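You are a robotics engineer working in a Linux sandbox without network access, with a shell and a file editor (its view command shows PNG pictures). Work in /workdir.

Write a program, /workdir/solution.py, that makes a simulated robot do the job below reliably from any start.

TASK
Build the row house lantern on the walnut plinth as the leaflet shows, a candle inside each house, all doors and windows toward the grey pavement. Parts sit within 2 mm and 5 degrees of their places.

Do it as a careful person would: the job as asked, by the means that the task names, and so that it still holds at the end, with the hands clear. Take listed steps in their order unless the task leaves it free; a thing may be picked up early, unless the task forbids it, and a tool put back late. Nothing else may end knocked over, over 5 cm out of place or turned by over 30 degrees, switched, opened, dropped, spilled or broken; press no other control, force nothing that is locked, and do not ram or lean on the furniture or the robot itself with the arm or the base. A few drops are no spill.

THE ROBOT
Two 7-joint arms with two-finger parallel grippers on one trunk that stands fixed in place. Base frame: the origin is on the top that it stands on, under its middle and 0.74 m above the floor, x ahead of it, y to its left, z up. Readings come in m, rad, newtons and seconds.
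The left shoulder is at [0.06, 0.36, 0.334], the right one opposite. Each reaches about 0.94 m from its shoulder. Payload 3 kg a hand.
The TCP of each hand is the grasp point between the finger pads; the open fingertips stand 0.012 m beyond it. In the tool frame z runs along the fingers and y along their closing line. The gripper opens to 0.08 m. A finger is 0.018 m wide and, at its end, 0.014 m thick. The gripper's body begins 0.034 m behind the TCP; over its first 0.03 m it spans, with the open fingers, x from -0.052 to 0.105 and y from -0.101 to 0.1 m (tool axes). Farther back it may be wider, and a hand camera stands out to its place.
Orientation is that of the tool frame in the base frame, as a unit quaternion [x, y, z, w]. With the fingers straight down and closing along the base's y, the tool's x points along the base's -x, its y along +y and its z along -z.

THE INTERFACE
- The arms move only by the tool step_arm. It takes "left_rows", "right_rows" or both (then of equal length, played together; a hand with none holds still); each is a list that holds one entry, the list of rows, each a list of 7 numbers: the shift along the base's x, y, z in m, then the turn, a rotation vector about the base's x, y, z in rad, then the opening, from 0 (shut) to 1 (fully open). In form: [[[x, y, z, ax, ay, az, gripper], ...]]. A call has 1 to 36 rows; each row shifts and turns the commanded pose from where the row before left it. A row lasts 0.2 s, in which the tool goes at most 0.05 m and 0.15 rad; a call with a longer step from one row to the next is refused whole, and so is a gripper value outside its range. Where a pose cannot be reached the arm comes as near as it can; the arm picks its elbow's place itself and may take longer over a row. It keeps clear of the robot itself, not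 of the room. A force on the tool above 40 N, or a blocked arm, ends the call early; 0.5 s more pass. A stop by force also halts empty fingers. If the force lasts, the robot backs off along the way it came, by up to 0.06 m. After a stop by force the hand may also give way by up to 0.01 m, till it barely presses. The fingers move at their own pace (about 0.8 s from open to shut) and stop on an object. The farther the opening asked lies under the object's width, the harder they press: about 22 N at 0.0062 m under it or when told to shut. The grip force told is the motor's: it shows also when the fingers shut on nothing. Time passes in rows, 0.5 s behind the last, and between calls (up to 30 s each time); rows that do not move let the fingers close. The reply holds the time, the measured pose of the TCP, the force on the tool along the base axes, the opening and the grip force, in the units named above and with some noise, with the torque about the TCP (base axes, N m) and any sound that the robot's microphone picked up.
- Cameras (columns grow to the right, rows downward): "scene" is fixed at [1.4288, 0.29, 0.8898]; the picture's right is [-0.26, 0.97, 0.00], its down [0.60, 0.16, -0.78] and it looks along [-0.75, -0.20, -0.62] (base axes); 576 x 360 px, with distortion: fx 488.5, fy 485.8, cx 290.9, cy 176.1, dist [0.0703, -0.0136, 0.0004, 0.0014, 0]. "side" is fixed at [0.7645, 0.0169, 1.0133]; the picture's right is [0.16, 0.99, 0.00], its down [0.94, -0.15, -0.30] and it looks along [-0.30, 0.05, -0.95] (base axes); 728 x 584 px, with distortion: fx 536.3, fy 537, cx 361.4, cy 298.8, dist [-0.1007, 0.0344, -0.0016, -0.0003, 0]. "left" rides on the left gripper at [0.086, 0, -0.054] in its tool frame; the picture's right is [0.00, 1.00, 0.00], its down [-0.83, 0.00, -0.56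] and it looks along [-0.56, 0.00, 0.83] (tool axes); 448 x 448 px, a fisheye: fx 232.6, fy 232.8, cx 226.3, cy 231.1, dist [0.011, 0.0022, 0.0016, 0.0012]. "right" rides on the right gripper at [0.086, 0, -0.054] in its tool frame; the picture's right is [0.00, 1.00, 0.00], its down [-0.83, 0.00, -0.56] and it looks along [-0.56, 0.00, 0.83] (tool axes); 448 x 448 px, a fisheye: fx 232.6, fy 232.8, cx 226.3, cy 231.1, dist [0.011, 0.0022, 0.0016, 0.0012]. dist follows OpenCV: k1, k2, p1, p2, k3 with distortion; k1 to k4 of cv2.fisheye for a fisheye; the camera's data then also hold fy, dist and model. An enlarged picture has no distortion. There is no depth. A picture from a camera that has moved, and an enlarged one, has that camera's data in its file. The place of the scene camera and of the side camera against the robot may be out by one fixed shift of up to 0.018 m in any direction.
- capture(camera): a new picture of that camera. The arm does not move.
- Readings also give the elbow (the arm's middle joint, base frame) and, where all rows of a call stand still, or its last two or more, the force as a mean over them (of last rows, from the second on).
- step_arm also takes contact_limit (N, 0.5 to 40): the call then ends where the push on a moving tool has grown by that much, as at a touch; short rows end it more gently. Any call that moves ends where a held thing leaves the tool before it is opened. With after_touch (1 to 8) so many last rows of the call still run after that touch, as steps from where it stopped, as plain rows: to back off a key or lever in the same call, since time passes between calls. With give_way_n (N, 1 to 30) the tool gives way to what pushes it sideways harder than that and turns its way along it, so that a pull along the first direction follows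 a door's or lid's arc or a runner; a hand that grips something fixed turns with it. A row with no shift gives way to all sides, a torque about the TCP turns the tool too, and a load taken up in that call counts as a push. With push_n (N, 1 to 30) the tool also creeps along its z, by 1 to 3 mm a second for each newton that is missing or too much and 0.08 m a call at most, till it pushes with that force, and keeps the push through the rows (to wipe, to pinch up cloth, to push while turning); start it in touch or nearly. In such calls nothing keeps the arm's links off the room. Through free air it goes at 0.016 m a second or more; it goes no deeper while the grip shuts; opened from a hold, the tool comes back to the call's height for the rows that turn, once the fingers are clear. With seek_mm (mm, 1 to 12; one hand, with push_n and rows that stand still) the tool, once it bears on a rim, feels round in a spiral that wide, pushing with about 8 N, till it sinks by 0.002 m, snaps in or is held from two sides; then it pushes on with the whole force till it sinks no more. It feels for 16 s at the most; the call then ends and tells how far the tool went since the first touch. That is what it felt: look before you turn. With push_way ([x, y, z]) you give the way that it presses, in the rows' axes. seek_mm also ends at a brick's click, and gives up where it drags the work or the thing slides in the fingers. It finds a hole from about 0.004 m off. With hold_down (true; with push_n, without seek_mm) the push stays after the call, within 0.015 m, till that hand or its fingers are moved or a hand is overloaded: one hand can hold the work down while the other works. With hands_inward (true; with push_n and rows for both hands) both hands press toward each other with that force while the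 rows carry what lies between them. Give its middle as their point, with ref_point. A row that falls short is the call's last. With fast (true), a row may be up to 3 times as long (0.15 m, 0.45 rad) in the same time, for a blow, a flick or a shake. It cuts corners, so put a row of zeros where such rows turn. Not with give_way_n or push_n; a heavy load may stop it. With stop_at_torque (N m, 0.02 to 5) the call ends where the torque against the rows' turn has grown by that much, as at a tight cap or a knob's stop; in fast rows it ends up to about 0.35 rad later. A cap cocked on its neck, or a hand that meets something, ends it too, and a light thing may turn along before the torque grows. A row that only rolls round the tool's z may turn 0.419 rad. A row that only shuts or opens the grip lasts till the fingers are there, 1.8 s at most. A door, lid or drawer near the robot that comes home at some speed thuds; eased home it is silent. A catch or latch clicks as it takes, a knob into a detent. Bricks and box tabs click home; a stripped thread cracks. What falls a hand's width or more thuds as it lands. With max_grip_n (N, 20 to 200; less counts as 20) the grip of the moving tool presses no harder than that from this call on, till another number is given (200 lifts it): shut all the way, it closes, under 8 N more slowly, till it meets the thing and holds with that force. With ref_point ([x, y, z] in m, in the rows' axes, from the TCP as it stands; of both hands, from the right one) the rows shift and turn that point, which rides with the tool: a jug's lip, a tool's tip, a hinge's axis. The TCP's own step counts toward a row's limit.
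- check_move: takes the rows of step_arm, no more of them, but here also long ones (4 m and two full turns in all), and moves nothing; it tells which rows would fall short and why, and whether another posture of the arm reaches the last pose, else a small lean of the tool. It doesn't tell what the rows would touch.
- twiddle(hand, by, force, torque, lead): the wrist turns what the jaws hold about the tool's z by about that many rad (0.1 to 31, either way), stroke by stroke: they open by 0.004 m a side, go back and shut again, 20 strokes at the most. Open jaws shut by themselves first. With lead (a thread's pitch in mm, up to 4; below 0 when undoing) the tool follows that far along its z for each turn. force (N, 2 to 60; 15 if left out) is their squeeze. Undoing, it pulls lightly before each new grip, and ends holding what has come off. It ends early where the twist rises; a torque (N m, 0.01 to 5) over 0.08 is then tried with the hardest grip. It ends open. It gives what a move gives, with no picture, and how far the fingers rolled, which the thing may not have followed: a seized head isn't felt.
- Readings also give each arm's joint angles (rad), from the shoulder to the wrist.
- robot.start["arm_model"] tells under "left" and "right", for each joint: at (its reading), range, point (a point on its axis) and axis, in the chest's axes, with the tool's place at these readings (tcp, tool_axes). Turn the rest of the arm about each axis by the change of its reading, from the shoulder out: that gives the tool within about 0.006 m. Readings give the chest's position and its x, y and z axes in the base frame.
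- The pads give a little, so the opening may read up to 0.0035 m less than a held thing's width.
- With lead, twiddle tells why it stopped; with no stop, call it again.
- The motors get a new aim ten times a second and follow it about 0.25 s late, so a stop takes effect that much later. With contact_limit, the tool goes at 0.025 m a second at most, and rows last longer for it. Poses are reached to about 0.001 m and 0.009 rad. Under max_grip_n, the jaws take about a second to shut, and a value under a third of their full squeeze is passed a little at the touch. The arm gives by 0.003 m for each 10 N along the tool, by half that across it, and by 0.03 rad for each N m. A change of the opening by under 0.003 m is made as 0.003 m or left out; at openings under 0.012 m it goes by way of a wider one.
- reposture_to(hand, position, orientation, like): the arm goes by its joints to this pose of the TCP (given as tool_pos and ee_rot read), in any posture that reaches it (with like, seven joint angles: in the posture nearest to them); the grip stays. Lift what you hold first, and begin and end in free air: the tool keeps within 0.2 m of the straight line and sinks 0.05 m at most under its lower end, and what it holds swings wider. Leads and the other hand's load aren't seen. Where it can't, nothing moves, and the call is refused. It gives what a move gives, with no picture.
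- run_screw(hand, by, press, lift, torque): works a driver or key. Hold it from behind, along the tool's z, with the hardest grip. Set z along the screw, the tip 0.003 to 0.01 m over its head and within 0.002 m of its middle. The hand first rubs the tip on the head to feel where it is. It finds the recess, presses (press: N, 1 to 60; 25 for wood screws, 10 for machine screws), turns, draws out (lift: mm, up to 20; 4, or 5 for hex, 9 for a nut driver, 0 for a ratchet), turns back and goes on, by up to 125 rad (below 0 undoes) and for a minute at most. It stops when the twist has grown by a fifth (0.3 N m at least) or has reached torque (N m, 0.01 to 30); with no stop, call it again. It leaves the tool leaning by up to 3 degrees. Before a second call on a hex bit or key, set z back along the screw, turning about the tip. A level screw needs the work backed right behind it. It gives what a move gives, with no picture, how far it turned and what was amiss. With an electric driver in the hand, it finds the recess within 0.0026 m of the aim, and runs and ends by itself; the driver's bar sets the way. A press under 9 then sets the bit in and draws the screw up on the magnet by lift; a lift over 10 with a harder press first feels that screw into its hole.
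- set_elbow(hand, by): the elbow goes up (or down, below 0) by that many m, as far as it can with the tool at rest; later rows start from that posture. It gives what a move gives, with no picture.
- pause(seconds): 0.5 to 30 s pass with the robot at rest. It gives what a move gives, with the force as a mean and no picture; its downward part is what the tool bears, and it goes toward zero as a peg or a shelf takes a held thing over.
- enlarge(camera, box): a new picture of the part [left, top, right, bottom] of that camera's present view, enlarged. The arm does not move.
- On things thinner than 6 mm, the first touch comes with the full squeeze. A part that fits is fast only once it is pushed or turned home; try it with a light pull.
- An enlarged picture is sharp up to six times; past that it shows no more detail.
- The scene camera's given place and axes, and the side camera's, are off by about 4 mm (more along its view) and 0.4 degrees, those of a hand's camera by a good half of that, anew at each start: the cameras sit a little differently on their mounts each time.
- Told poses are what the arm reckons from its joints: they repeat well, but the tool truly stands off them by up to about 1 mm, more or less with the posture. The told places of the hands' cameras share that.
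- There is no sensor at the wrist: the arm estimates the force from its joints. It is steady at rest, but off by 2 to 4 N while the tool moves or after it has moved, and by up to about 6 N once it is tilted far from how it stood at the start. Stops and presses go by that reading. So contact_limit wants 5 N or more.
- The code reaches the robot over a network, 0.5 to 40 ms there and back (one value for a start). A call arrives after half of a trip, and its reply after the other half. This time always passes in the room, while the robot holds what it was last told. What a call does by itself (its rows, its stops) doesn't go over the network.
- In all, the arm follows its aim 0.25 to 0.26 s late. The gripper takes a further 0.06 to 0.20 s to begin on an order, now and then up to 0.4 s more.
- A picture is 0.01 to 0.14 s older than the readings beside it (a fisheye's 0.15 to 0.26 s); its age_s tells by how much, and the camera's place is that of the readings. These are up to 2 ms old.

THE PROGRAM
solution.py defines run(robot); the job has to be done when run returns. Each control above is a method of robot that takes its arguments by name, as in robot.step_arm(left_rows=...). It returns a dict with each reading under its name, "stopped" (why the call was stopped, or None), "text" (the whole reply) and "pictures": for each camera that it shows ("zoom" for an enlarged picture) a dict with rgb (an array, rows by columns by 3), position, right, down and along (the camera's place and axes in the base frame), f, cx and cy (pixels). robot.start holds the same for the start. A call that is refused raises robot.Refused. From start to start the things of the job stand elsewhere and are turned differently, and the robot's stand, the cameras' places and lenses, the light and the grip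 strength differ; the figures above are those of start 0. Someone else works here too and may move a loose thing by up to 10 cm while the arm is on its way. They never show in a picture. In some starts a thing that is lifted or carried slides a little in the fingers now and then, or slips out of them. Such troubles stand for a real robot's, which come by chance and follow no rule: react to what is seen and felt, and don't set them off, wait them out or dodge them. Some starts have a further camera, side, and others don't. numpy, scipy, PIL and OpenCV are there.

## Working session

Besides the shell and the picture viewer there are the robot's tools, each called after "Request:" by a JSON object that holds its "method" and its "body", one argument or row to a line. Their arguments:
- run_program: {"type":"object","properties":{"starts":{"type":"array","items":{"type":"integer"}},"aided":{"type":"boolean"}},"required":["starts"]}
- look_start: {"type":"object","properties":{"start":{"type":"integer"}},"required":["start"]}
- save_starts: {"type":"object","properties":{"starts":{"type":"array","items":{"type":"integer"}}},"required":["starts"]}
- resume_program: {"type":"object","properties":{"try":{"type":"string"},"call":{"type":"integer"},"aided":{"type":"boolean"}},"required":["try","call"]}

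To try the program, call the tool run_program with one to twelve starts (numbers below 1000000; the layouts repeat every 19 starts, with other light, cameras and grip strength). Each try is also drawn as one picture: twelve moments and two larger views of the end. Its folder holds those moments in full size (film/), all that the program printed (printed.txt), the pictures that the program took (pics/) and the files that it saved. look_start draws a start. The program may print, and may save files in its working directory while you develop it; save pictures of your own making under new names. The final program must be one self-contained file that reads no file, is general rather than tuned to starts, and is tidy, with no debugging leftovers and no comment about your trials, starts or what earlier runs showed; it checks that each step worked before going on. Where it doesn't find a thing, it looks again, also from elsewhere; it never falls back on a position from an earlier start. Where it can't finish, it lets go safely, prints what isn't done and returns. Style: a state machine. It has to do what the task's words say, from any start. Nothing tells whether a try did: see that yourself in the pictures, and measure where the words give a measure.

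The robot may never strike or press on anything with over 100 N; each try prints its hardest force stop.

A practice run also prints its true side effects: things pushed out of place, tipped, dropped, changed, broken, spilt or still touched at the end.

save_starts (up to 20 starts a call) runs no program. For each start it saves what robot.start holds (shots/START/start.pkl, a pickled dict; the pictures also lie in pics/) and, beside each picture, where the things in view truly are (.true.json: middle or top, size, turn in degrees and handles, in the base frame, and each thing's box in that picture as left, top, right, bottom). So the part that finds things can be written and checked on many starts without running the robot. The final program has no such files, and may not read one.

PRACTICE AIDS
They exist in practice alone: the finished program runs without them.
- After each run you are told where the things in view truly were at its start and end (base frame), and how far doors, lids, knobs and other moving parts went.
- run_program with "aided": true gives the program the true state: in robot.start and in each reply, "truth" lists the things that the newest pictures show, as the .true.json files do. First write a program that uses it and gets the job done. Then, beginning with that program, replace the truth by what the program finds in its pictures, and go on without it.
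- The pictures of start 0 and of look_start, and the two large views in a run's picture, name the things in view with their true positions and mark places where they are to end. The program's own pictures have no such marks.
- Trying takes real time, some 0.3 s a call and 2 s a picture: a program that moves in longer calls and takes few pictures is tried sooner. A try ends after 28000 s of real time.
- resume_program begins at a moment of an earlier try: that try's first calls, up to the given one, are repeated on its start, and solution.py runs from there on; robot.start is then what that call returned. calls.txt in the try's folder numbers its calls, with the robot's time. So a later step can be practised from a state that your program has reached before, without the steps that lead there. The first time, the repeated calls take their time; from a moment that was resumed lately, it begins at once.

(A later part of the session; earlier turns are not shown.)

```bash
cd /workdir; ls; ls dev dev/src; wc -l dev/src/*.py dev/x_log.py solution.py
```

```text
dev
pics
runs
shots
solution.py
start0
dev:
base.py
build.py
col.sh
ed.py
fin.py
kin0.py
meas.py
mont.py
mont2.py
moves.py
off.py
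par1.pkl
par2.pkl
rp.py
scene_10.pkl
scene_13.pkl
scene_15.pkl
scene_24.pkl
scene_3.pkl
scene_8.pkl
sf1.py
sf2.py
sf3.py
sf4.py
shapefit.py
src
t_arm.py
t_balls.py
t_bias.py
t_big.py
t_cal.py
t_cal2.py
t_col.py
t_find.py
t_find2.py
t_find3.py
t_mast.py
t_mast2.py
t_nr.py
t_off.py
t_off2.py
t_peg.py
t_pl.py
t_plan.py
t_st.py
t_sv.py
t_track.py
t_track2.py
t_ver.py
t_why.py
t_why2.py
t_why3.py
tr1.py
util.py
x_log.py
x_mast.py
x_survey.py
x_trim.py

dev/src:
p0_head.py
p1_mesh.py
p2_kit.py
p3_world.py
p4_arm.py
p5_see.py
p6_find.py
p7_plan.py
p8_job.py
    91 dev/src/p0_head.py
   141 dev/src/p1_mesh.py
   150 dev/src/p2_kit.py
    82 dev/src/p3_world.py
   254 dev/src/p4_arm.py
   389 dev/src/p5_see.py
   134 dev/src/p6_find.py
   181 dev/src/p7_plan.py
   519 dev/src/p8_job.py
    98 dev/x_log.py
  2057 solution.py
  4096 total
```

```bash
cd /workdir/dev/src; cat p8_job.py
```

```text
# ---------------------------------------------------------------- the job

WORK_MIDDLE, WORK_REACH = np.array([0.42, 0.05, 0]), 0.5
PARKED = {'left': 45 * DEG, 'right': -110 * DEG}
# Each survey's stations: their distance and bearings from the left arm, the hand's twist and the view's slope.
SURVEYS = ((0.48, (2, -24, -50, -76), 0, 22), (0.52, (12, -16, -44, -70), -60, 12), (0.5, (-6, -32, -58, -80), 50, 30))
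TILES = [(right, down) for right in (-0.25, 0.25) for down in (-0.37, 0.14)]
# Views of the plinth that calibrate a camera: azimuth from the arm's bearing, slope, distance.
CALIBRATION = ((-5, 40, 0.3), (85, 10, 0.22), (175, 30, 0.3), (-95, 30, 0.2), (-50, 25, 0.45))
SEARCH_ORDER = (GROUND['teal'], GROUND['yellow'], GROUND['red'], FLAT, GABLE, MANSARD, TREE, CANDLE, CHIMNEY)
MOST_SETBACKS, MOST_SURVEYS = 10, 24
OFFSET_LIMIT, RISE_LIMIT, TURN_LIMIT = 1.5 * MM, 2.2 * MM, 3 * DEG
PLAY, TURN_PLAY = 0.45 * MM, 0.8 * DEG


class State(Enum):
    SURVEY = auto()
    CALIBRATE = auto()
    TAKE_STOCK = auto()
    CHOOSE = auto()
    INSPECT = auto()
    PLAN = auto()
    APPROACH = auto()
    GRASP = auto()
    TRANSPORT = auto()
    SEAT = auto()
    RELEASE = auto()
    VERIFY = auto()
    PUT_BACK = auto()
    RECOVER = auto()
    FINISH = auto()
    DONE = auto()


@dataclass
class Errand:
    """A part, the poses that it may be put in, and a test of them.  A final one takes it to its place."""
    part: Thing
    goals: list
    useful: callable = anywhere
    final: bool = False


def mismatch(thing, frame):
    """By how much a thing's middle is beside and above where a pose would put it, and turned from that."""
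    shift, rotation = thing.centre - thing.at(frame).centre, frame[:3, :3].T @ thing.frame[:3, :3]
    return length(shift[:2]), shift[2], lean(rotation) if thing.kind.spun else length(turn_between(np.eye(3), rotation))


def hovers(tool):
    """Poses above one of the tool from which the camera sees past a held part to where it goes."""
    tilt = np.arcsin(tool[2, 0])
    back = np.clip(60 * MM * np.tan(min(37 * DEG + tilt, 80 * DEG)), 0, 80 * MM) * level(hand_azimuth(tool))
    return [shifted(tool, rise * MM * Z - share * back) for rise in (60, 80, 110, 150) for share in (1, 0.5, 1.5, 0)]


class Builder:
    """The state machine.  Each state has a method of its name, which returns the next state."""

    def __init__(self, robot):
        self.robot = robot
        self.arms = [Arm(robot, 'left'), Arm(robot, 'right')]
        self.cameras = {arm: Camera(arm) for arm in self.arms}
        self.scene = Scene([MAST] + [arm.pedestal for arm in self.arms])
        self.steps, self.setbacks = leaflet_steps(), Counter()
        self.placed, self.verified, self.reviewed = {}, set(), False
        self.surveys, self.fruitless, self.wides, self.tiles = 0, 0, [], []
        self.plinth, self.seatings = Thing(PLINTH.shape, np.eye(4), PLINTH), 0
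        self.arm = self.step = self.part = self.errand = self.stance = None

    def run(self):
        state = State.SURVEY
        while state is not State.DONE:
            try:
                state = getattr(self, state.name.lower())()
            except (Halted, self.robot.Refused) as trouble:
                state = self.setback(trouble, State.RECOVER)
                if self.setbacks[self.step] > 2 * MOST_SETBACKS:
                    state = State.FINISH

    # -- helpers

    @property
    def camera(self):
        return self.cameras[self.arm]

    def setback(self, reason, state):
        self.setbacks[self.step] += 1
        print(f'Setback with {self.step or "the survey"}: {reason}')
        return state

    def use(self, arm):
        """Parks the other arm, so that this one has the table to itself."""
        if arm is not self.arm:
            other, = set(self.arms) - {arm}
            other.stand(PARKED[other.name])
            if self.arm:
                arm.stand(0)
            self.arm = arm

    def solve(self, task, point, without=None):
        """A planner's answer to a task; the arm takes another posture if only that gives one."""
        things, whim = self.scene.others(without), self.setbacks[self.step]
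        answer = task(Planner(self.arm, things, None, whim))
        for posture in self.arm.postures(point):
            if not answer and task(Planner(self.arm, things, posture, whim)):
                self.arm.stand(*posture)
                answer = task(Planner(self.arm, things, None, whim))
        return answer

    def go_to(self, tools, ceiling=LOOSE):
        """Brings the hand to rest at the first of these poses that it can reach."""
        way = tools and self.solve(lambda planner: planner.visit(tools, ceiling), tools[0][:3, 3])
        if way:
            self.arm.drive(way.poses)
            self.arm.settle()
        return bool(way)

    def look_at(self, thing, azimuths, slopes=(35, 22), margin=25 * MM):
        """A close picture of a thing from the first of the azimuths that gives a free view, or None."""
        camera, covers = self.camera, self.scene.others(thing)
        top = carry(thing.frame, thing.shape.hull[::5])
        top = top[top[:, 2] > thing.centre[2]]

        def is_free(tool):
            eye = (tool @ camera.mount)[:3, 3]
            return np.any([cover.hides(eye, top) for cover in covers], axis=0).mean() < 0.35

        tools = (camera.viewpoint(thing.centre, azimuth, slope * DEG, distance)
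                 for azimuth in azimuths for distance in (0.24, 0.33, 0.44) for slope in slopes)
        if self.go_to(list(filter(is_free, tools))):
            return camera.picture_of(thing.centre, thing.shape.radius + margin)
        return None

    def refit(self, thing, picture, reach, firmness=CLOSE_UP):
        covers = self.scene.others(thing)
        return Fit.of(settle(thing, [picture], covers, reach, firmness), [picture], covers)

    def build(self, without=None):
        """The plinth and the parts on it as one kind of thing, and those parts."""
        parts = [thing for thing in [self.plinth, *self.placed.values()] if thing is not without]
        lofts = [(carry(inverse(self.plinth.frame) @ part.frame, rings), paints)
                 for part in parts for rings, paints in part.shape.lofts]
        return Kind('build', Shape(lofts, 3 * MM), PLINTH.paint), parts

    def move_build(self, frame):
        """Puts the plinth level at a pose, and with it all that is built on it."""
        change = levelled(frame) @ inverse(self.plinth.frame)
        for thing in self.placed.values():
            thing.frame = change @ thing.frame
        self.plinth.frame = levelled(frame)

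    def follow_build(self, picture, without=None):
        """Measures the build in a picture; tells whether it is there."""
        kind, parts = self.build(without)
        covers = self.scene.others(*parts)
        fit = Fit.of(settle(Thing(kind.shape, self.plinth.frame, kind), [picture], covers, 4 * MM, CLOSE_UP), [picture], covers)
        if fit.edges > LIKELY:
            self.move_build(fit.thing.frame)
        return fit.edges > LIKELY

    def lose(self, part, reason):
        """Forgets a part that is not where it was thought to be."""
        self.scene.things.remove(part)
        self.placed = {step: thing for step, thing in self.placed.items() if thing is not part}
        return self.setback(reason, State.SURVEY)

    def doubt_tops(self):
        """Has the top part of each house and each tree verified once more."""
        self.verified &= {step.under for step in self.placed}

    def holds(self):
        return self.arm.load is not None and self.arm.gap > self.stance.grip.width / 2

    def stagings(self, part, rests):
        """Poses for putting a part down on free spots."""
        return [self.scene.resting(part.kind, turn(angle * DEG * Z) @ rest, spot).frame
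                for spot in self.scene.free_spots(part, self.plinth.centre)
                for rest in rests for angle in range(0, 360, 45)]

    def leads_to(self, goals):
        """A test of whether the step's part, once put at a pose, could be taken on to one of the goals."""
        part, known = self.part, {}

        def test(frame):
            lie = tuple(np.append(part.at(frame).centre, frame[:3, 2]).round(3))
            if lie not in known:
                known[lie] = any(Planner(arm, self.scene.others(part), posture).transfer(part.at(frame), goals, anywhere)
                                 for arm in self.arms for posture in arm.postures(frame[:3, 3])[:2])
            return known[lie]
        return test

    def errands(self):
        """What may be done to get the step's part to its place, the most direct first."""
        part, rests = self.part, self.part.kind.rests
        goals, tumbled = spins(part.kind, self.plinth.frame @ self.step.place), lean(part.frame) > 30 * DEG
        if part.kind.spun or not tumbled:
            yield Errand(part, goals, final=True)
        upright = self.stagings(part, rests[:1])
        yield Errand(part, upright, self.leads_to(goals))
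        if tumbled:
            yield Errand(part, self.stagings(part, [rest for rest in rests[1:] if rest[2, 2] > -0.8]), self.leads_to(upright))
        loose = [thing for thing in self.scene.things if thing.kind.pads and thing not in [part, *self.placed.values()]]
        for thing in sorted(loose, key=lambda thing: length(thing.centre - part.centre)):
            if length(thing.centre - part.centre) < 0.11:
                yield Errand(thing, self.stagings(thing, [thing.frame[:3, :3]]))

    # -- the states

    def survey(self):
        """Looks over the table from above and finds the plinth, the leaflet and the trays."""
        if self.surveys == MOST_SURVEYS:
            return State.FINISH
        self.use(self.arms[0])
        camera, scene = self.camera, self.scene
        radius, bearings, twist, slope = SURVEYS[self.surveys % len(SURVEYS)]
        self.surveys, self.wides, self.tiles = self.surveys + 1, [], []
        for bearing in bearings:
            target = self.arm.base + radius * level(bearing * DEG)
            if self.go_to([camera.viewpoint(target, (bearing + twist + more) * DEG, slope * DEG, 0.5)
                           for more in (0, -30, 30, -60, 60, 90, -90, 120)], UNSEEN):
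                self.wides.append(camera.enlarge((0, 0), 0.64))
                self.tiles += [camera.enlarge(direction, 0.293) for direction in TILES]
        if not self.wides:
            raise Halted('no station can be reached')
        if camera.gains is None:
            camera.balance(self.wides, square(0.3, 30) + WORK_MIDDLE)
        scene.recheck(scene.all(PLINTH), self.wides, SURE)
        if not scene.all(PLINTH):
            self.find_plinth()
        scene.recheck(scene.all(LEAFLET, TRAY), self.wides, 0.7 * LIKELY)
        for kind, count in ((LEAFLET, 1), (TRAY, 2)):
            if len(scene.all(kind)) < count:
                scene.search(kind, kind.rests, self.wides, WORK_MIDDLE, WORK_REACH, count - len(scene.all(kind)))
        if not (scene.all(PLINTH) and scene.all(LEAFLET)):
            return State.SURVEY
        self.doubt_tops()
        return State.TAKE_STOCK if camera.calibrated else State.CALIBRATE

    def find_plinth(self):
        """Searches for the plinth; what is built on it goes with it."""
        kind, scene = self.build()[0], Scene(self.scene.fixtures + self.scene.all(LEAFLET))
        scene.search(kind, kind.rests, self.wides, WORK_MIDDLE, WORK_REACH, 1)
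        for found in scene.things:
            self.move_build(found.frame)
            self.scene.things.append(self.plinth)

    def calibrate(self):
        """Looks at the plinth from all sides to learn how the camera sits on the hand."""
        camera, plinth, covers = self.camera, self.plinth, self.scene.others(self.plinth)
        bearing, pictures = self.arm.bearing(plinth.centre), []
        for azimuth, slope, distance in CALIBRATION:
            if self.go_to([camera.viewpoint(plinth.centre, bearing + (azimuth + more) * DEG, slope * DEG, distance + back)
                           for back in (0, 0.08, 0.16) for more in (0, 25, -25)]):
                pictures.append(camera.enlarge((0, -0.04), 0.474))
        if camera.gains is None and pictures:
            camera.balance(pictures, square(0.2, 30) + plinth.frame[:3, 3])
        hull = carry(plinth.frame, plinth.shape.hull[::20])
        far = [picture for picture in self.wides + self.tiles
               if picture.camera is camera and picture.shows(hull, covers).mean() > 0.6]
        found = calibrate(camera, plinth, pictures + far, covers)
        if len(pictures) < 3 or min(Fit.of(found, [picture], covers, 1 * MM).edges for picture in pictures) < LIKELY:
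            camera.error = np.eye(4)
            return self.setback('the views of the plinth do not agree', State.SURVEY)
        camera.calibrated = True
        self.move_build(found.frame)
        return State.TAKE_STOCK if self.arm is self.arms[0] else State.PLAN

    def take_stock(self):
        """Finds the loose parts in the survey's pictures; looks again from elsewhere if one is missing."""
        scene = self.scene
        for thing in scene.all(TRAY, LEAFLET):
            views = best_views(self.wides, thing.centre, thing.shape.radius, scene.others(thing), 3)
            thing.frame = settle(thing, views, scene.others(thing), 5 * MM).frame
        scene.recheck([thing for thing in scene.things if thing.kind.pads and thing not in self.placed.values()], self.tiles)
        for rests, kind in itertools.product((slice(0, 1), slice(1, None)), SEARCH_ORDER):
            missing = sum(step.kind in look_alikes(kind) for step in self.steps) - len(scene.all(*look_alikes(kind)))
            if missing > 0:
                scene.search(kind, kind.rests[rests], self.tiles, WORK_MIDDLE, WORK_REACH, missing)
        complete = len(scene.things) >= len(self.steps) + 4
        self.fruitless = 0 if complete else self.fruitless + 1
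        return State.SURVEY if 0 < self.fruitless < len(SURVEYS) else State.CHOOSE

    def choose(self):
        """Picks the leaflet's next step and a part for it."""
        due = [step for step in self.steps if step not in self.verified and self.setbacks[step] < MOST_SETBACKS
               and (step.under is None or step.under in self.verified)]
        if not due and not self.reviewed:
            self.reviewed = True
            self.doubt_tops()
            return State.CHOOSE
        if not due:
            return State.FINISH
        self.use(self.arms[0])
        self.step = step = min(due, key=lambda step: (step.panel, self.setbacks[step] // 3))
        if step in self.placed:
            return State.VERIFY
        goal = carry(self.plinth.frame, step.place[:3, 3])
        parts = [thing for thing in self.scene.all(*look_alikes(step.kind)) if thing not in self.placed.values()]
        parts = [thing for thing in parts if thing.kind is step.kind] or parts
        if not parts:
            return self.setback('no such part is to be seen', State.SURVEY)
        parts.sort(key=lambda thing: length(thing.centre - goal))
        self.part = parts[self.setbacks[step] // 2 % len(parts)]
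        return State.INSPECT

    def inspect(self):
        """Makes sure from near by what the part is, how it lies and where its front is."""
        part = self.part
        for _ in range(3):
            front = self.arm.bearing(part.centre) if part.kind.spun else np.arctan2(*-part.frame[1::-1, 1])
            picture = self.look_at(part, front + np.array([0, 30, -30, 180, 150, 210, 55, -55, 90, -90]) * DEG)
            if picture is None:
                return State.PLAN
            covers, rests = self.scene.others(part), part.kind.rests
            fit = self.scene.examine(part.kind, rests[:1], part.centre, [picture], covers)
            if fit.edges < CERTAIN or lean(part.frame) > 10 * DEG:
                fit = self.scene.examine(part.kind, rests, part.centre, [picture], covers)
            if fit.edges < LIKELY or fit.paint < 0.3:
                return self.lose(part, 'the part has gone')
            shift, _, angle = mismatch(part, fit.thing.frame)
            part.shape, part.frame, part.kind = fit.thing.shape, fit.thing.frame, fit.thing.kind
            if shift < 10 * MM and angle < 20 * DEG:
                break
        return State.PLAN if part.kind is self.step.kind else self.setback('it is another part', State.CHOOSE)

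    def plan(self):
        """Finds an errand for the part, and an arm and a grip for that errand."""
        for self.errand in self.errands():
            part, goals, useful = self.errand.part, self.errand.goals, self.errand.useful
            stances = self.solve(lambda planner: planner.transfer(part, goals, useful), part.centre, part)
            if stances:
                self.stance = stances[0]
                return State.APPROACH
            other, = set(self.arms) - {self.arm}
            if any(Planner(other, self.scene.others(part), posture).transfer(part, goals, useful)
                   for posture in other.postures(part.centre)) and self.setbacks[self.step] < MOST_SETBACKS:
                self.use(other)
                return self.setback('it takes the other arm', State.PLAN if self.camera.calibrated else State.CALIBRATE)
        return self.setback('there is no way to grip it', State.SURVEY)

    def approach(self):
        """Stands off from the part, ready to grip, and measures it a last time."""
        part, tool = self.errand.part, self.stance.tool
        self.arm.order = self.stance.gap
        if not self.go_to([shifted(tool, away * MM * way) for away in (80, 110, 150) for way in (-tool[:3, 2], Z)]):
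            return self.setback('there is no room above the part', State.CHOOSE)
        picture = self.camera.picture_of(part.centre, part.shape.radius + 15 * MM)
        fit = self.refit(part, picture, 6 * MM, CLOSE_UP if lean(part.frame) < 1 * DEG else TUMBLED)
        if fit.edges < LIKELY:
            return self.lose(part, 'the part has gone')
        part.frame = fit.thing.frame
        return State.GRASP

    def grasp(self):
        """Feels down round the part, shuts the fingers and checks what they hold."""
        arm, part, planned = self.arm, self.errand.part, self.stance
        frame = min(spins(part.kind, part.frame), key=lambda frame: np.abs(frame - planned.frame).sum())
        self.stance = pick = Stance(Planner(arm, self.scene.others(part)), planned.grip, frame, 0)
        if not (pick.opening and pick.way):
            return self.setback('the grip no longer fits', State.CHOOSE)
        arm.order = pick.gap
        arm.drive(pick.way.lead)
        if arm.feel_down(pick.tool, 3 * MM) > 2.5 * MM:
            arm.lift(60 * MM)
            return self.setback('the hand met something', State.CHOOSE)
        arm.grip(0)
        if not -6 * MM < arm.gap - pick.grip.width < 2.5 * MM:
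            arm.grip(max(pick.gap, arm.gap + 6 * MM))
            arm.lift(60 * MM)
            return self.setback('the fingers do not hold it', State.CHOOSE)
        arm.load, part.frame, self.seatings = pick.grip.load, frame, 0
        self.scene.things.remove(part)
        self.placed = {step: thing for step, thing in self.placed.items() if thing is not part}
        return State.TRANSPORT

    def transport(self):
        """Carries the part to just above where it goes."""
        errand, grip = self.errand, self.stance.grip
        put = self.solve(lambda planner: planner.delivery(grip, errand.goals, errand.useful), errand.goals[0][:3, 3])
        if not (put and self.go_to(hovers(put.tool))):
            return self.setback('there is no way to carry it', State.PUT_BACK)
        self.stance = put
        return State.SEAT

    def seat(self):
        """Measures the held part and its support from one spot, then feels it down into place."""
        arm, camera, aim = self.arm, self.camera, self.stance.frame
        held = arm.load.at(arm.tool @ arm.load.frame)
        fit = settle_held(held, camera.picture_of(held.centre, held.shape.radius + 12 * MM))
        if not self.holds():
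            raise Halted('the part has left the fingers')
        if fit.edges > LIKELY:
            arm.load = held.at(inverse(arm.tool) @ fit.thing.frame)
        elif self.errand.final:
            return self.setback('the part sits oddly in the fingers', State.PUT_BACK)
        self.stance.grip = grip = Grip(held.kind, inverse(arm.load.frame), self.stance.grip.width)
        if self.errand.final:
            aim = self.aim(aim)
            if aim is None:
                return self.setback('its support is not where it was', State.PUT_BACK)
        self.seatings += 1
        again = State.TRANSPORT if self.seatings < 3 else State.PUT_BACK
        put = Planner(arm, self.scene.others()).delivery(grip, [aim], anywhere)
        if put is None:
            return self.setback('there is no way down', again)
        self.stance = put
        arm.drive(put.way.lead)
        if not self.errand.final:
            arm.feel_down(shifted(put.tool, -15 * MM * Z), 25 * MM)
        elif arm.feel_down(shifted(put.tool, 0.3 * MM * Z), 11 * MM) > 2 * MM:
            return self.setback('it does not go down', again)
        return State.RELEASE

    def aim(self, planned):
        """Where to seat the part: on its support, and within the joint's play toward the plinth's grid; or None."""
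        step, picture = self.step, self.camera.picture_of(planned[:3, 3], 70 * MM)
        if not self.follow_build(picture):
            return None
        fit = self.refit(self.placed[step.support] if step.support else self.plinth, picture, 0)
        if fit.edges < LIKELY:
            return None
        place = fit.thing.frame @ (inverse(step.support.place) if step.support else np.eye(4)) @ step.place
        if step.kind.spun:
            return pose(place[:3, 3], planned[:3, :3])
        due = self.plinth.frame @ step.place
        shift = np.clip(0.75 * (due - place)[:3, 3], -PLAY, PLAY) * (1, 1, 0)
        angle = heading(place) + np.clip(wrapped(heading(due) - heading(place)), -TURN_PLAY, TURN_PLAY)
        return pose(place[:3, 3] + shift, turn(angle * Z))

    def release(self):
        """Opens the fingers at the moment when the part is on its mark."""
        arm, part = self.arm, self.errand.part
        if self.errand.final:
            arm.trim(self.stance.tool)
            self.placed[self.step], self.reviewed = part, False
        arm.grip(self.stance.gap)
        arm.load, part.frame = None, self.stance.frame
        self.scene.things.append(part)
        return State.VERIFY if self.errand.final else self.setback('a part is set aside', State.CHOOSE)

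    def verify(self):
        """Measures the step's part against the plinth."""
        step, part = self.step, self.placed[self.step]
        picture = self.look_at(part, hand_azimuth(self.arm.tool) + np.array([0, 40, -40, 90, -90, 135, -135, 180]) * DEG)
        if picture is None:
            return self.setback('it cannot be seen', State.SURVEY)
        if not self.follow_build(self.camera.picture_of((part.centre + self.plinth.centre) / 2, 0.13), part):
            return self.setback('the plinth is not where it was', State.SURVEY)
        part.frame = due = self.plinth.frame @ step.place
        fit = self.refit(part, picture, 4 * MM, STANDING)
        if fit.edges < CERTAIN:
            crooked = self.refit(part, picture, 15 * MM, TUMBLED)
            fit = crooked if crooked.edges > fit.edges + 0.15 else fit
        if fit.edges < LIKELY:
            self.verified.discard(step.under)
            return self.lose(part, 'it is not in its place')
        part.frame = fit.thing.frame
        shift, rise, angle = mismatch(part, due)
        if shift > OFFSET_LIMIT + 0.2 * MM * self.setbacks[step] or rise > RISE_LIMIT or angle > TURN_LIMIT:
            self.part = part
            return self.setback(f'it is {shift / MM:.1f} mm and {angle / DEG:.1f} degrees off', State.PLAN)
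        self.verified.add(step)
        return State.CHOOSE

    def put_back(self):
        """Takes the held part back to where it came from or to a free spot, or else lowers it where it is."""
        arm, part = self.arm, self.errand.part
        if self.setbacks[self.step] < MOST_SETBACKS + 3:
            self.errand = Errand(part, [part.frame] + self.stagings(part, [part.kind.rests[0], part.frame[:3, :3]]))
            return State.TRANSPORT
        self.let_go()
        return State.SURVEY

    def let_go(self):
        """Lowers what is held until it rests, and opens the fingers."""
        arm = self.arm
        held = arm.load.at(arm.tool @ arm.load.frame)
        arm.feel_down(shifted(arm.tool, -carry(held.frame, held.shape.hull)[:, 2].min() * Z), 5 * MM)
        arm.grip(arm.gap + 10 * MM)
        arm.load = None

    def recover(self):
        """Gets the hand clear after a move went wrong."""
        arm = self.arm
        if arm is None:
            return State.SURVEY
        arm.settle()
        if self.holds():
            arm.lift(40 * MM)
            return State.PUT_BACK
        if arm.load and self.errand.final:
            part = arm.load.at(self.plinth.frame @ self.step.place)
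            if length((arm.tool @ arm.load.frame - part.frame)[:2, 3]) < 15 * MM:
                self.scene.things.append(part)
                self.placed[self.step], self.reviewed = part, False
                arm.load = None
                arm.lift(60 * MM)
                return State.VERIFY
        arm.load = None
        arm.stand(*arm.postures(arm.tool[:3, 3])[0])
        return State.SURVEY

    def finish(self):
        """Leaves the hands empty and clear, and tells how far the job got."""
        try:
            if self.arm:
                if self.holds():
                    self.let_go()
                self.arm.stand(0)
        except (Halted, self.robot.Refused) as trouble:
            print(f'The arm could not be parked: {trouble}')
        undone = [str(step) for step in self.steps if step not in self.verified]
        print('Not done: ' + ', '.join(undone) if undone else 'The lantern is built.')
        return State.DONE


def run(robot):
    Builder(robot).run()
```

```bash
cd /workdir/dev/src; cat p5_see.py
```

```text
# ---------------------------------------------------------------- pictures

# Each paint as the logs of brightness, red over green and green over blue, in a light
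# that makes the table TABLE_COLOUR: three means, then three spreads.
TABLE_COLOUR = np.array([176.0, 166.0, 136.0])
PAINTS = {
    'table': (5.05, 0.06, 0.19, 0.18, 0.018, 0.024),
    'floor': (4.8, 0.07, 0.13, 0.15, 0.02, 0.025),
    'wood': (4.15, 0.35, 0.28, 0.4, 0.05, 0.05),
    'walnut': (3.95, 0.23, 0.23, 0.3, 0.05, 0.06),
    'white': (5.25, 0.0, 0.07, 0.3, 0.022, 0.033),
    'pale': (5.05, 0.12, 0.23, 0.25, 0.04, 0.05),
    'grey': (4.84, 0.0, 0.08, 0.15, 0.02, 0.03),
    'red': (4.1, 0.78, 0.25, 0.55, 0.18, 0.11),
    'teal': (4.25, -0.4, 0.08, 0.45, 0.14, 0.05),
    'yellow': (4.7, 0.22, 0.68, 0.4, 0.06, 0.16),
    'navy': (4.4, -0.09, -0.16, 0.3, 0.04, 0.06),
    'slate': (4.2, -0.03, 0.04, 0.45, 0.03, 0.04),
    'clay': (4.6, 0.53, 0.33, 0.35, 0.07, 0.06),
    'green': (4.3, -0.3, 0.53, 0.28, 0.08, 0.09),
}
BACKGROUND = ('table', 'wood', 'walnut', 'floor')
CAMERA_SLOPE = 34 * DEG


def sample(image, pixels):
    pixels = np.asarray(pixels, np.float32)
    return cv2.remap(image, pixels.reshape(len(pixels), -1, 2), None, cv2.INTER_LINEAR).reshape(
        pixels.shape[:-1] + image.shape[2:])


def camera_frame(data):
    axes = np.stack([data['right'], data['down'], data['along']], 1)
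    return pose(data['position'], Rotation.from_matrix(axes).as_matrix())


class Picture:
    """An enlarged picture from a hand camera, with the maps that are worked out from it."""

    def __init__(self, camera, data):
        self.camera, self.told, self.rgb = camera, camera_frame(data), data['rgb']
        self.focus, self.middle = data['f'], np.array([data['cx'], data['cy']]) - 0.5
        arm = camera.arm
        self.tool = arm.tool
        self.hand = [Thing(FINGER, arm.tool @ frame) for frame in finger_frames(arm.gap)] + [Thing(PALM, arm.tool)]
        self.load = [arm.load.at(arm.tool @ arm.load.frame)] if arm.load else []
        self.maps = {}

    @property
    def frame(self):
        return self.told @ self.camera.error

    @property
    def eye(self):
        return self.frame[:3, 3]

    def project(self, points):
        """The pixels of points, and their depths."""
        local = carry(inverse(self.frame), points)
        depths = np.maximum(local[..., 2], MM)
        return local[..., :2] * (self.focus / depths)[..., None] + self.middle, depths

    def frames(self, points, border=4):
        pixels = self.project(points)[0]
        return ((pixels > border) & (pixels < np.array(self.rgb.shape[1::-1]) - 1 - border)).all(-1)

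    def unhidden(self, points, covers):
        result, eye = np.ones(len(points), bool), self.eye
        for thing in self.hand + self.load + covers:
            result[result] = ~thing.hides(eye, points[result])
        return result

    def shows(self, points, covers):
        result = self.frames(points)
        result[result] = self.unhidden(points[result], covers)
        return result

    def grain(self, point):
        """The size of a pixel at a point."""
        return self.project(point)[1] / self.focus

    @cached_property
    def balanced(self):
        return cv2.GaussianBlur((self.rgb * self.camera.gains).astype(np.float32), (0, 0), 0.8)

    @cached_property
    def tone(self):
        return np.sqrt(self.balanced + 10)

    @cached_property
    def colours(self):
        red, green, blue = cv2.split(np.log(self.balanced + 8))
        return np.stack([(red + green + blue) / 3, red - green, green - blue])

    def likelihood(self, paint):
        if ('likelihood', paint) not in self.maps:
            mean, spread = np.float32(PAINTS[paint]).reshape(2, 3, 1, 1)
            off = (((self.colours - mean) / spread) ** 2).sum(0)
            self.maps['likelihood', paint] = (1 + off / 10) ** -6.5 / spread.prod()
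        return self.maps['likelihood', paint]

    def painted(self, paint):
        """For each pixel, the odds (0 to 1) that it shows a paint and not the background."""
        if paint not in self.maps:
            own = self.likelihood(paint)
            self.maps[paint] = own / (own + 4 + sum(self.likelihood(other) for other in BACKGROUND if other != paint))
        return self.maps[paint]

    @cached_property
    def thin_edges(self):
        """At each edge pixel, a vector at twice the angle of the edge's normal."""
        across, down = (cv2.Sobel(self.tone, cv2.CV_32F, k, 1 - k) / 8 for k in (1, 0))
        xx, xy, yy = dots(across, across), dots(across, down), dots(down, down)
        angle, strength = np.arctan2(2 * xy, xx - yy), np.hypot(2 * xy, xx - yy)
        grid = np.indices(strength.shape)[::-1].transpose(1, 2, 0)
        step = np.stack([np.cos(angle / 2), np.sin(angle / 2)], -1)
        crest = (strength >= sample(strength, grid + step)) & (strength > sample(strength, grid - step))
        faint = max(0.1 ** 2, 10 * np.median(strength))
        weight = crest * strength / (strength + faint)
        return np.float32(np.stack([weight * np.cos(angle), weight * np.sin(angle)], -1))

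    def edges(self, blur):
        """The thin edges, spread over so many pixels with their height kept."""
        grade = max(0, round(2 * np.log2(blur)))
        if grade not in self.maps:
            blur = 2 ** (grade / 2)
            self.maps[grade] = cv2.GaussianBlur(self.thin_edges, (0, 0), blur) * np.float32(2.5 * blur)
        return self.maps[grade]


class Camera:
    """A hand's camera.  error corrects its told place, gains its colours."""

    def __init__(self, arm):
        data = arm.robot.start['pictures'][arm.name]
        self.arm, self.focus, self.middle = arm, data['f'], np.array([data['cx'], data['cy']])
        self.size = np.array(data['rgb'].shape[1::-1])
        self.mount = inverse(arm.tool) @ camera_frame(data)
        self.error, self.gains, self.calibrated = np.eye(4), None, False

    def viewpoint(self, target, azimuth, slope, distance):
        """The tool's pose that shows a target from an azimuth, at a slope off the vertical."""
        rotation = hand_turn(azimuth, CAMERA_SLOPE - slope)
        camera = pose(rotation=rotation) @ self.mount
        return pose(target - distance * camera[:3, 2] - camera[:3, 3], rotation)

    def enlarge(self, direction, half):
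        """A picture round a direction (angles right and down from the axis), half as wide as that angle."""
        half = np.clip(half * self.focus, self.size[0] / 12, self.size[0] / 3)
        middle = np.clip(self.middle + np.array(direction) * self.focus, half + 30, self.size - half - 30)
        box = [int(corner) for corner in (*(middle - half), *(middle + half))]
        return Picture(self, self.arm.robot.enlarge(camera=self.arm.name, box=box)['pictures']['zoom'])

    def picture_of(self, point, radius):
        local = carry(inverse(self.arm.tool @ self.mount), point)
        return self.enlarge(unit(local[:2]) * np.arctan2(length(local[:2]), local[2]), np.arctan2(radius, length(local)))

    def balance(self, pictures, points):
        """Sets the gains from points of the table's plane, most of which are bare table."""
        colours = np.concatenate([sample(picture.rgb, picture.project(points[picture.shows(points, [])])[0])
                                  for picture in pictures]).astype(float)
        red, _, blue = colours.T
        warm = colours[(red > blue * np.percentile(red / (blue + 1), 15))]
        ranked = warm[np.argsort(warm.sum(1))]
        self.gains = TABLE_COLOUR / np.median(ranked[len(ranked) // 2:], axis=0)


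# ---------------------------------------------------------------- fitting shapes to pictures

@dataclass
class Outline:
    """The edge samples of a thing that a picture shows."""
    points: np.ndarray
    across: np.ndarray
    spans: np.ndarray
    normals: np.ndarray

    @classmethod
    def of(cls, thing, picture, shown, most=None):
        shape, frame = thing.shape, picture.frame
        index = shape.edges_seen(carry(inverse(thing.frame), frame[:3, 3]))
        if most and len(index) > most:
            index = index[np.linspace(0, len(index) - 1, most).astype(int)]
        points = carry(thing.frame, shape.edge_points[index])
        keep = shown(points)
        index, points = index[keep], points[keep]
        across = np.cross(unit(points - frame[:3, 3]), shape.edge_ways[index] @ thing.frame[:3, :3].T)
        return cls(points, unit(across), shape.edge_spans[index] * length(across), across @ frame[:3, :2])

    def response(self, picture, blur, shifts):
        """How well each sample, at each shift, lies on an edge that runs its way: -1 to 1."""
        x, y = unit(self.normals).T
        edges = picture.edges(blur / picture.grain(self.points.mean(0)))
        found = sample(edges, picture.project(self.points + shifts[:, None])[0])
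        return np.clip(found[..., 0] * (x * x - y * y) + found[..., 1] * (2 * x * y), -1, 1)

    def offsets(self, picture, reach):
        """How far each sample lies from the edge near it, and the weight of that finding."""
        pixels, depths = picture.project(self.points)
        normals = unit(self.normals)
        grains = depths / picture.focus * length(self.across @ picture.frame[:3, :2])
        reach = max(1.5, round(reach / grains.mean()))
        steps = np.arange(-reach - 1, reach + 1.1, 0.5)
        lines = pixels[:, None] + steps[:, None] * normals[:, None]
        profile = sum(sample(picture.tone, lines + side * normals[:, None, ::-1] * (-1, 1)) for side in (-2, 0, 2)) / 3
        slope = length(profile[:, 2:] - profile[:, :-2])
        before, middle, after = slope[:, :-2], slope[:, 1:-1], slope[:, 2:]
        merit = ((middle > before) & (middle >= after)) * np.sqrt(middle) * np.exp(-0.85 * (steps[2:-2] / reach) ** 2)
        best = np.arange(len(merit)), merit.argmax(1)
        before, middle, after = before[best], middle[best], after[best]
        found = steps[2:-2][best[1]] + 0.25 * (before - after) / np.minimum(before - 2 * middle + after, -1e-9)
        trust = (merit[best] > 0) * middle ** 2 / (middle ** 2 + 0.15 ** 2)
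        offsets = np.where(trust > 0, found, 0) * grains
        outlying = 1 + (offsets / (0.4 * reach * grains)) ** 2
        return offsets, trust / outlying * self.spans / (2 * MM) / ((0.35 * MM) ** 2 + (0.5 * grains) ** 2)

    def leverage(self, pivot):
        """How a shift and a turn about a pivot move each sample across its edge."""
        return np.hstack([self.across, np.cross(self.points - pivot, self.across)])


def paint_response(thing, picture, shown, shifts, most=80):
    """For each shift, how well the thing's faces show their paints (-1 to 1), or None."""
    index, slants = thing.shape.skin_seen(carry(inverse(thing.frame), picture.eye))
    index, slants = (array[::1 + len(index) // most] for array in (index, slants))
    points = carry(thing.frame, thing.shape.skin[index])
    keep = shown(points)
    points, slants, paints = points[keep], slants[keep], thing.shape.paints[thing.shape.skin_faces[index[keep]]]
    total = np.zeros(len(shifts))
    for paint in set(paints):
        pixels = picture.project(points[paints == paint] + shifts[:, None])[0]
        total += sample(2 * picture.painted(paint) - 1, pixels) @ slants[paints == paint]
    return total / (slants.sum() + 1e-9)


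def unit_range(values):
    return values / (values.max() + 1e-9)


def sweep(thing, frames, shifts, pictures, covers, blur, shy=0.0):
    """The thing at the one of these poses and shifts that fits best; of equal ones, the nearest."""
    turns = np.array([length(turn_between(thing.frame[:3, :3], frame[:3, :3])) for frame in frames])
    scores = -shy * len(pictures) * (unit_range(turns)[:, None] + unit_range(length(shifts)))
    for (i, frame), picture in itertools.product(enumerate(frames), pictures):
        def shown(points):
            return picture.unhidden(points, covers)
        outline = Outline.of(thing.at(frame), picture, shown, 140)
        if len(outline.points) > 10:
            scores[i] += outline.response(picture, blur, shifts) @ outline.spans / outline.spans.sum()
            scores[i] += 0.4 * paint_response(thing.at(frame), picture, shown, shifts)
    i, j = np.unravel_index(scores.argmax(), scores.shape)
    return thing.at(shifted(frames[i], shifts[j]))


def slack(shift, rise, tip, spin, axes=np.eye(3)):
    """How firmly a pose is known beforehand, from its spreads along and about axes."""
    spreads = np.array([*np.broadcast_to(shift, 2), rise, *np.broadcast_to(tip, 2), spin])
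    both = np.kron(np.eye(2), axes)
    return both @ np.diag(spreads ** -2.0) @ both.T


STANDING = slack(10 * MM, 0.01 * MM, 0.005 * DEG, 10 * DEG)
CLOSE_UP = slack(2 * MM, 0.5 * MM, 0.02 * DEG, 2 * DEG)
TUMBLED = slack(10 * MM, 3 * MM, 6 * DEG, 10 * DEG)


def refine(thing, pictures, covers, firmness=STANDING, reaches=(1.5, 1.0, 0.7, 0.5)):
    """The thing, moved until its edges lie on those of the pictures."""
    moved = np.zeros(6)
    for reach in reaches:
        matrix, pull = firmness.copy(), -firmness @ moved
        for picture in pictures:
            outline = Outline.of(thing, picture, lambda points: picture.shows(points, covers))
            if len(outline.points) > 5:
                offsets, weights = outline.offsets(picture, reach * MM)
                leverage = outline.leverage(thing.centre)
                matrix += leverage.T * weights @ leverage
                pull += leverage.T * weights @ offsets
        step = np.linalg.solve(matrix, pull)
        moved += step
        thing = thing.at(nudged(thing.frame, step, thing.centre))
    return thing


@dataclass
class Fit:
    """How well pictures bear out a thing.

    seen is the length of its edges in view, edges the share of them that is there, paint the
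    share of its faces in the right colour, and evidence a sum that ranks rival readings.
    """
    thing: Thing
    seen: float = 0.0
    edges: float = 0.0
    paint: float = 0.0
    evidence: float = 0.0
    lead: float = np.inf

    @classmethod
    def of(cls, thing, pictures, covers, blur=0.6 * MM):
        fit, still = cls(thing), np.zeros((1, 3))
        for picture in pictures:
            def shown(points):
                return picture.shows(points, covers)
            outline = Outline.of(thing, picture, shown)
            if len(outline.points) > 5:
                span = outline.spans.sum()
                fit.seen += span
                fit.edges += outline.response(picture, blur, still)[0] @ outline.spans
                fit.paint += span * (1 + paint_response(thing, picture, shown, still)[0]) / 2
        fit.evidence = fit.edges - 0.35 * fit.seen
        fit.edges, fit.paint = fit.edges / (fit.seen + 1e-9), fit.paint / (fit.seen + 1e-9)
        return fit


def calibrate(camera, thing, pictures, covers):
    """Finds the camera's error, and with it the pose of a thing that it shows from several sides."""
    count = 12 + 3 * len(pictures)
    firmness = np.diag(np.full(count, (0.5 * MM) ** -2))
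    firmness[:6, :6] = slack(10 * MM, 0.3 * MM, 0.05 * DEG, 10 * DEG)
    firmness[6:12, 6:12] = slack(2.5 * MM, 3.5 * MM, 0.2 * DEG, 0.2 * DEG)
    moved = np.zeros(count)
    for reach in (None, 1.5, 1.0, 0.7, 0.5, 0.5):
        matrix, pull = firmness.copy(), -firmness @ moved
        for i, picture in enumerate(pictures):
            own = slice(12 + 3 * i, 15 + 3 * i)
            here = thing.at(shifted(thing.frame, moved[own]))
            found = here if reach else settle(here, [picture], covers, 8 * MM)
            outline = Outline.of(found, picture, lambda points: picture.shows(points, covers))
            if len(outline.points) < 20:
                continue
            offsets, weights = outline.offsets(picture, (reach or 1) * MM)
            offsets += dots(outline.across, outline.points - carry(here.frame @ inverse(found.frame), outline.points))
            leverage = np.zeros((len(offsets), count))
            leverage[:, :6], leverage[:, own] = outline.leverage(thing.centre), outline.across
            leverage[:, 6:12] = -outline.leverage(picture.eye) @ np.kron(np.eye(2), picture.frame[:3, :3])
            weights *= 0.3
            matrix += leverage.T * weights @ leverage
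            pull += leverage.T * weights @ offsets
        step = np.linalg.solve(matrix, pull)
        moved += step
        thing = thing.at(nudged(thing.frame, step[:6], thing.centre))
        camera.error = camera.error @ pose(step[6:9], turn(step[9:12]))
    return thing


def square(reach, count, first=X, second=Y):
    """Shifts on a grid, count of them to each side of the middle."""
    steps = np.linspace(-reach, reach, 2 * count + 1)
    return (steps[:, None, None] * first + steps[:, None] * second).reshape(-1, 3)


def turned(thing, angles, axis=Z):
    """The thing's pose, turned about its middle by each of the angles."""
    return [nudged(thing.frame, np.append(np.zeros(3), angle * axis), thing.centre) for angle in angles]


def is_round(thing):
    return thing.kind.spun and abs(thing.frame[2, 2]) > 0.9


def settle(thing, pictures, covers, reach, firmness=STANDING):
    """The thing at its best fit within a reach of where it is thought to be."""
    while reach > 1.5 * MM:
        step = reach / 6
        angles = [0] if is_round(thing) else np.arange(-1, 2) * min(2 * step / thing.shape.radius, 8 * DEG)
        thing = sweep(thing, turned(thing, angles), square(reach, 6), pictures, covers, max(0.6 * step, 0.5 * MM), 0.04)
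        reach = 1.3 * step
    return refine(thing, pictures, covers, firmness)


def settle_held(thing, picture):
    """The fit of a held thing, which may have slid between the pads or, less likely, swivelled."""
    ahead, closing, along = picture.tool[:3, :3].T
    picture.load = []

    def slid(frame, play):
        guess = sweep(thing.at(frame), [frame], square(15 * MM, 8, ahead, along), [picture], [], 1.2 * MM)
        frames = turned(guess, np.linspace(-1.3, 1.3, 5) * play, closing)
        return sweep(guess, frames, square(3 * MM, 8, ahead, along), [picture], [], 0.5 * MM, 0.02), play

    def rated(guess, play):
        firmness = slack(1 * MM, 1 * MM, (0.1 * DEG, play), 0.1 * DEG, picture.tool[:3, :3])
        fit = Fit.of(refine(guess, [picture], [], firmness), [picture], [], 0.3 * MM)
        return fit.evidence - fit.seen * play / (40 * DEG), fit.thing

    guesses = [(thing, 0.1 * DEG), slid(thing.frame, 0.3 * DEG)]
    guesses += [slid(frame, 3 * DEG) for frame in turned(thing, np.arange(-4, 5) * 7 * DEG, closing)]
    return Fit.of(max((rated(*guess) for guess in guesses), key=lambda pair: pair[0])[1], [picture], [])
```

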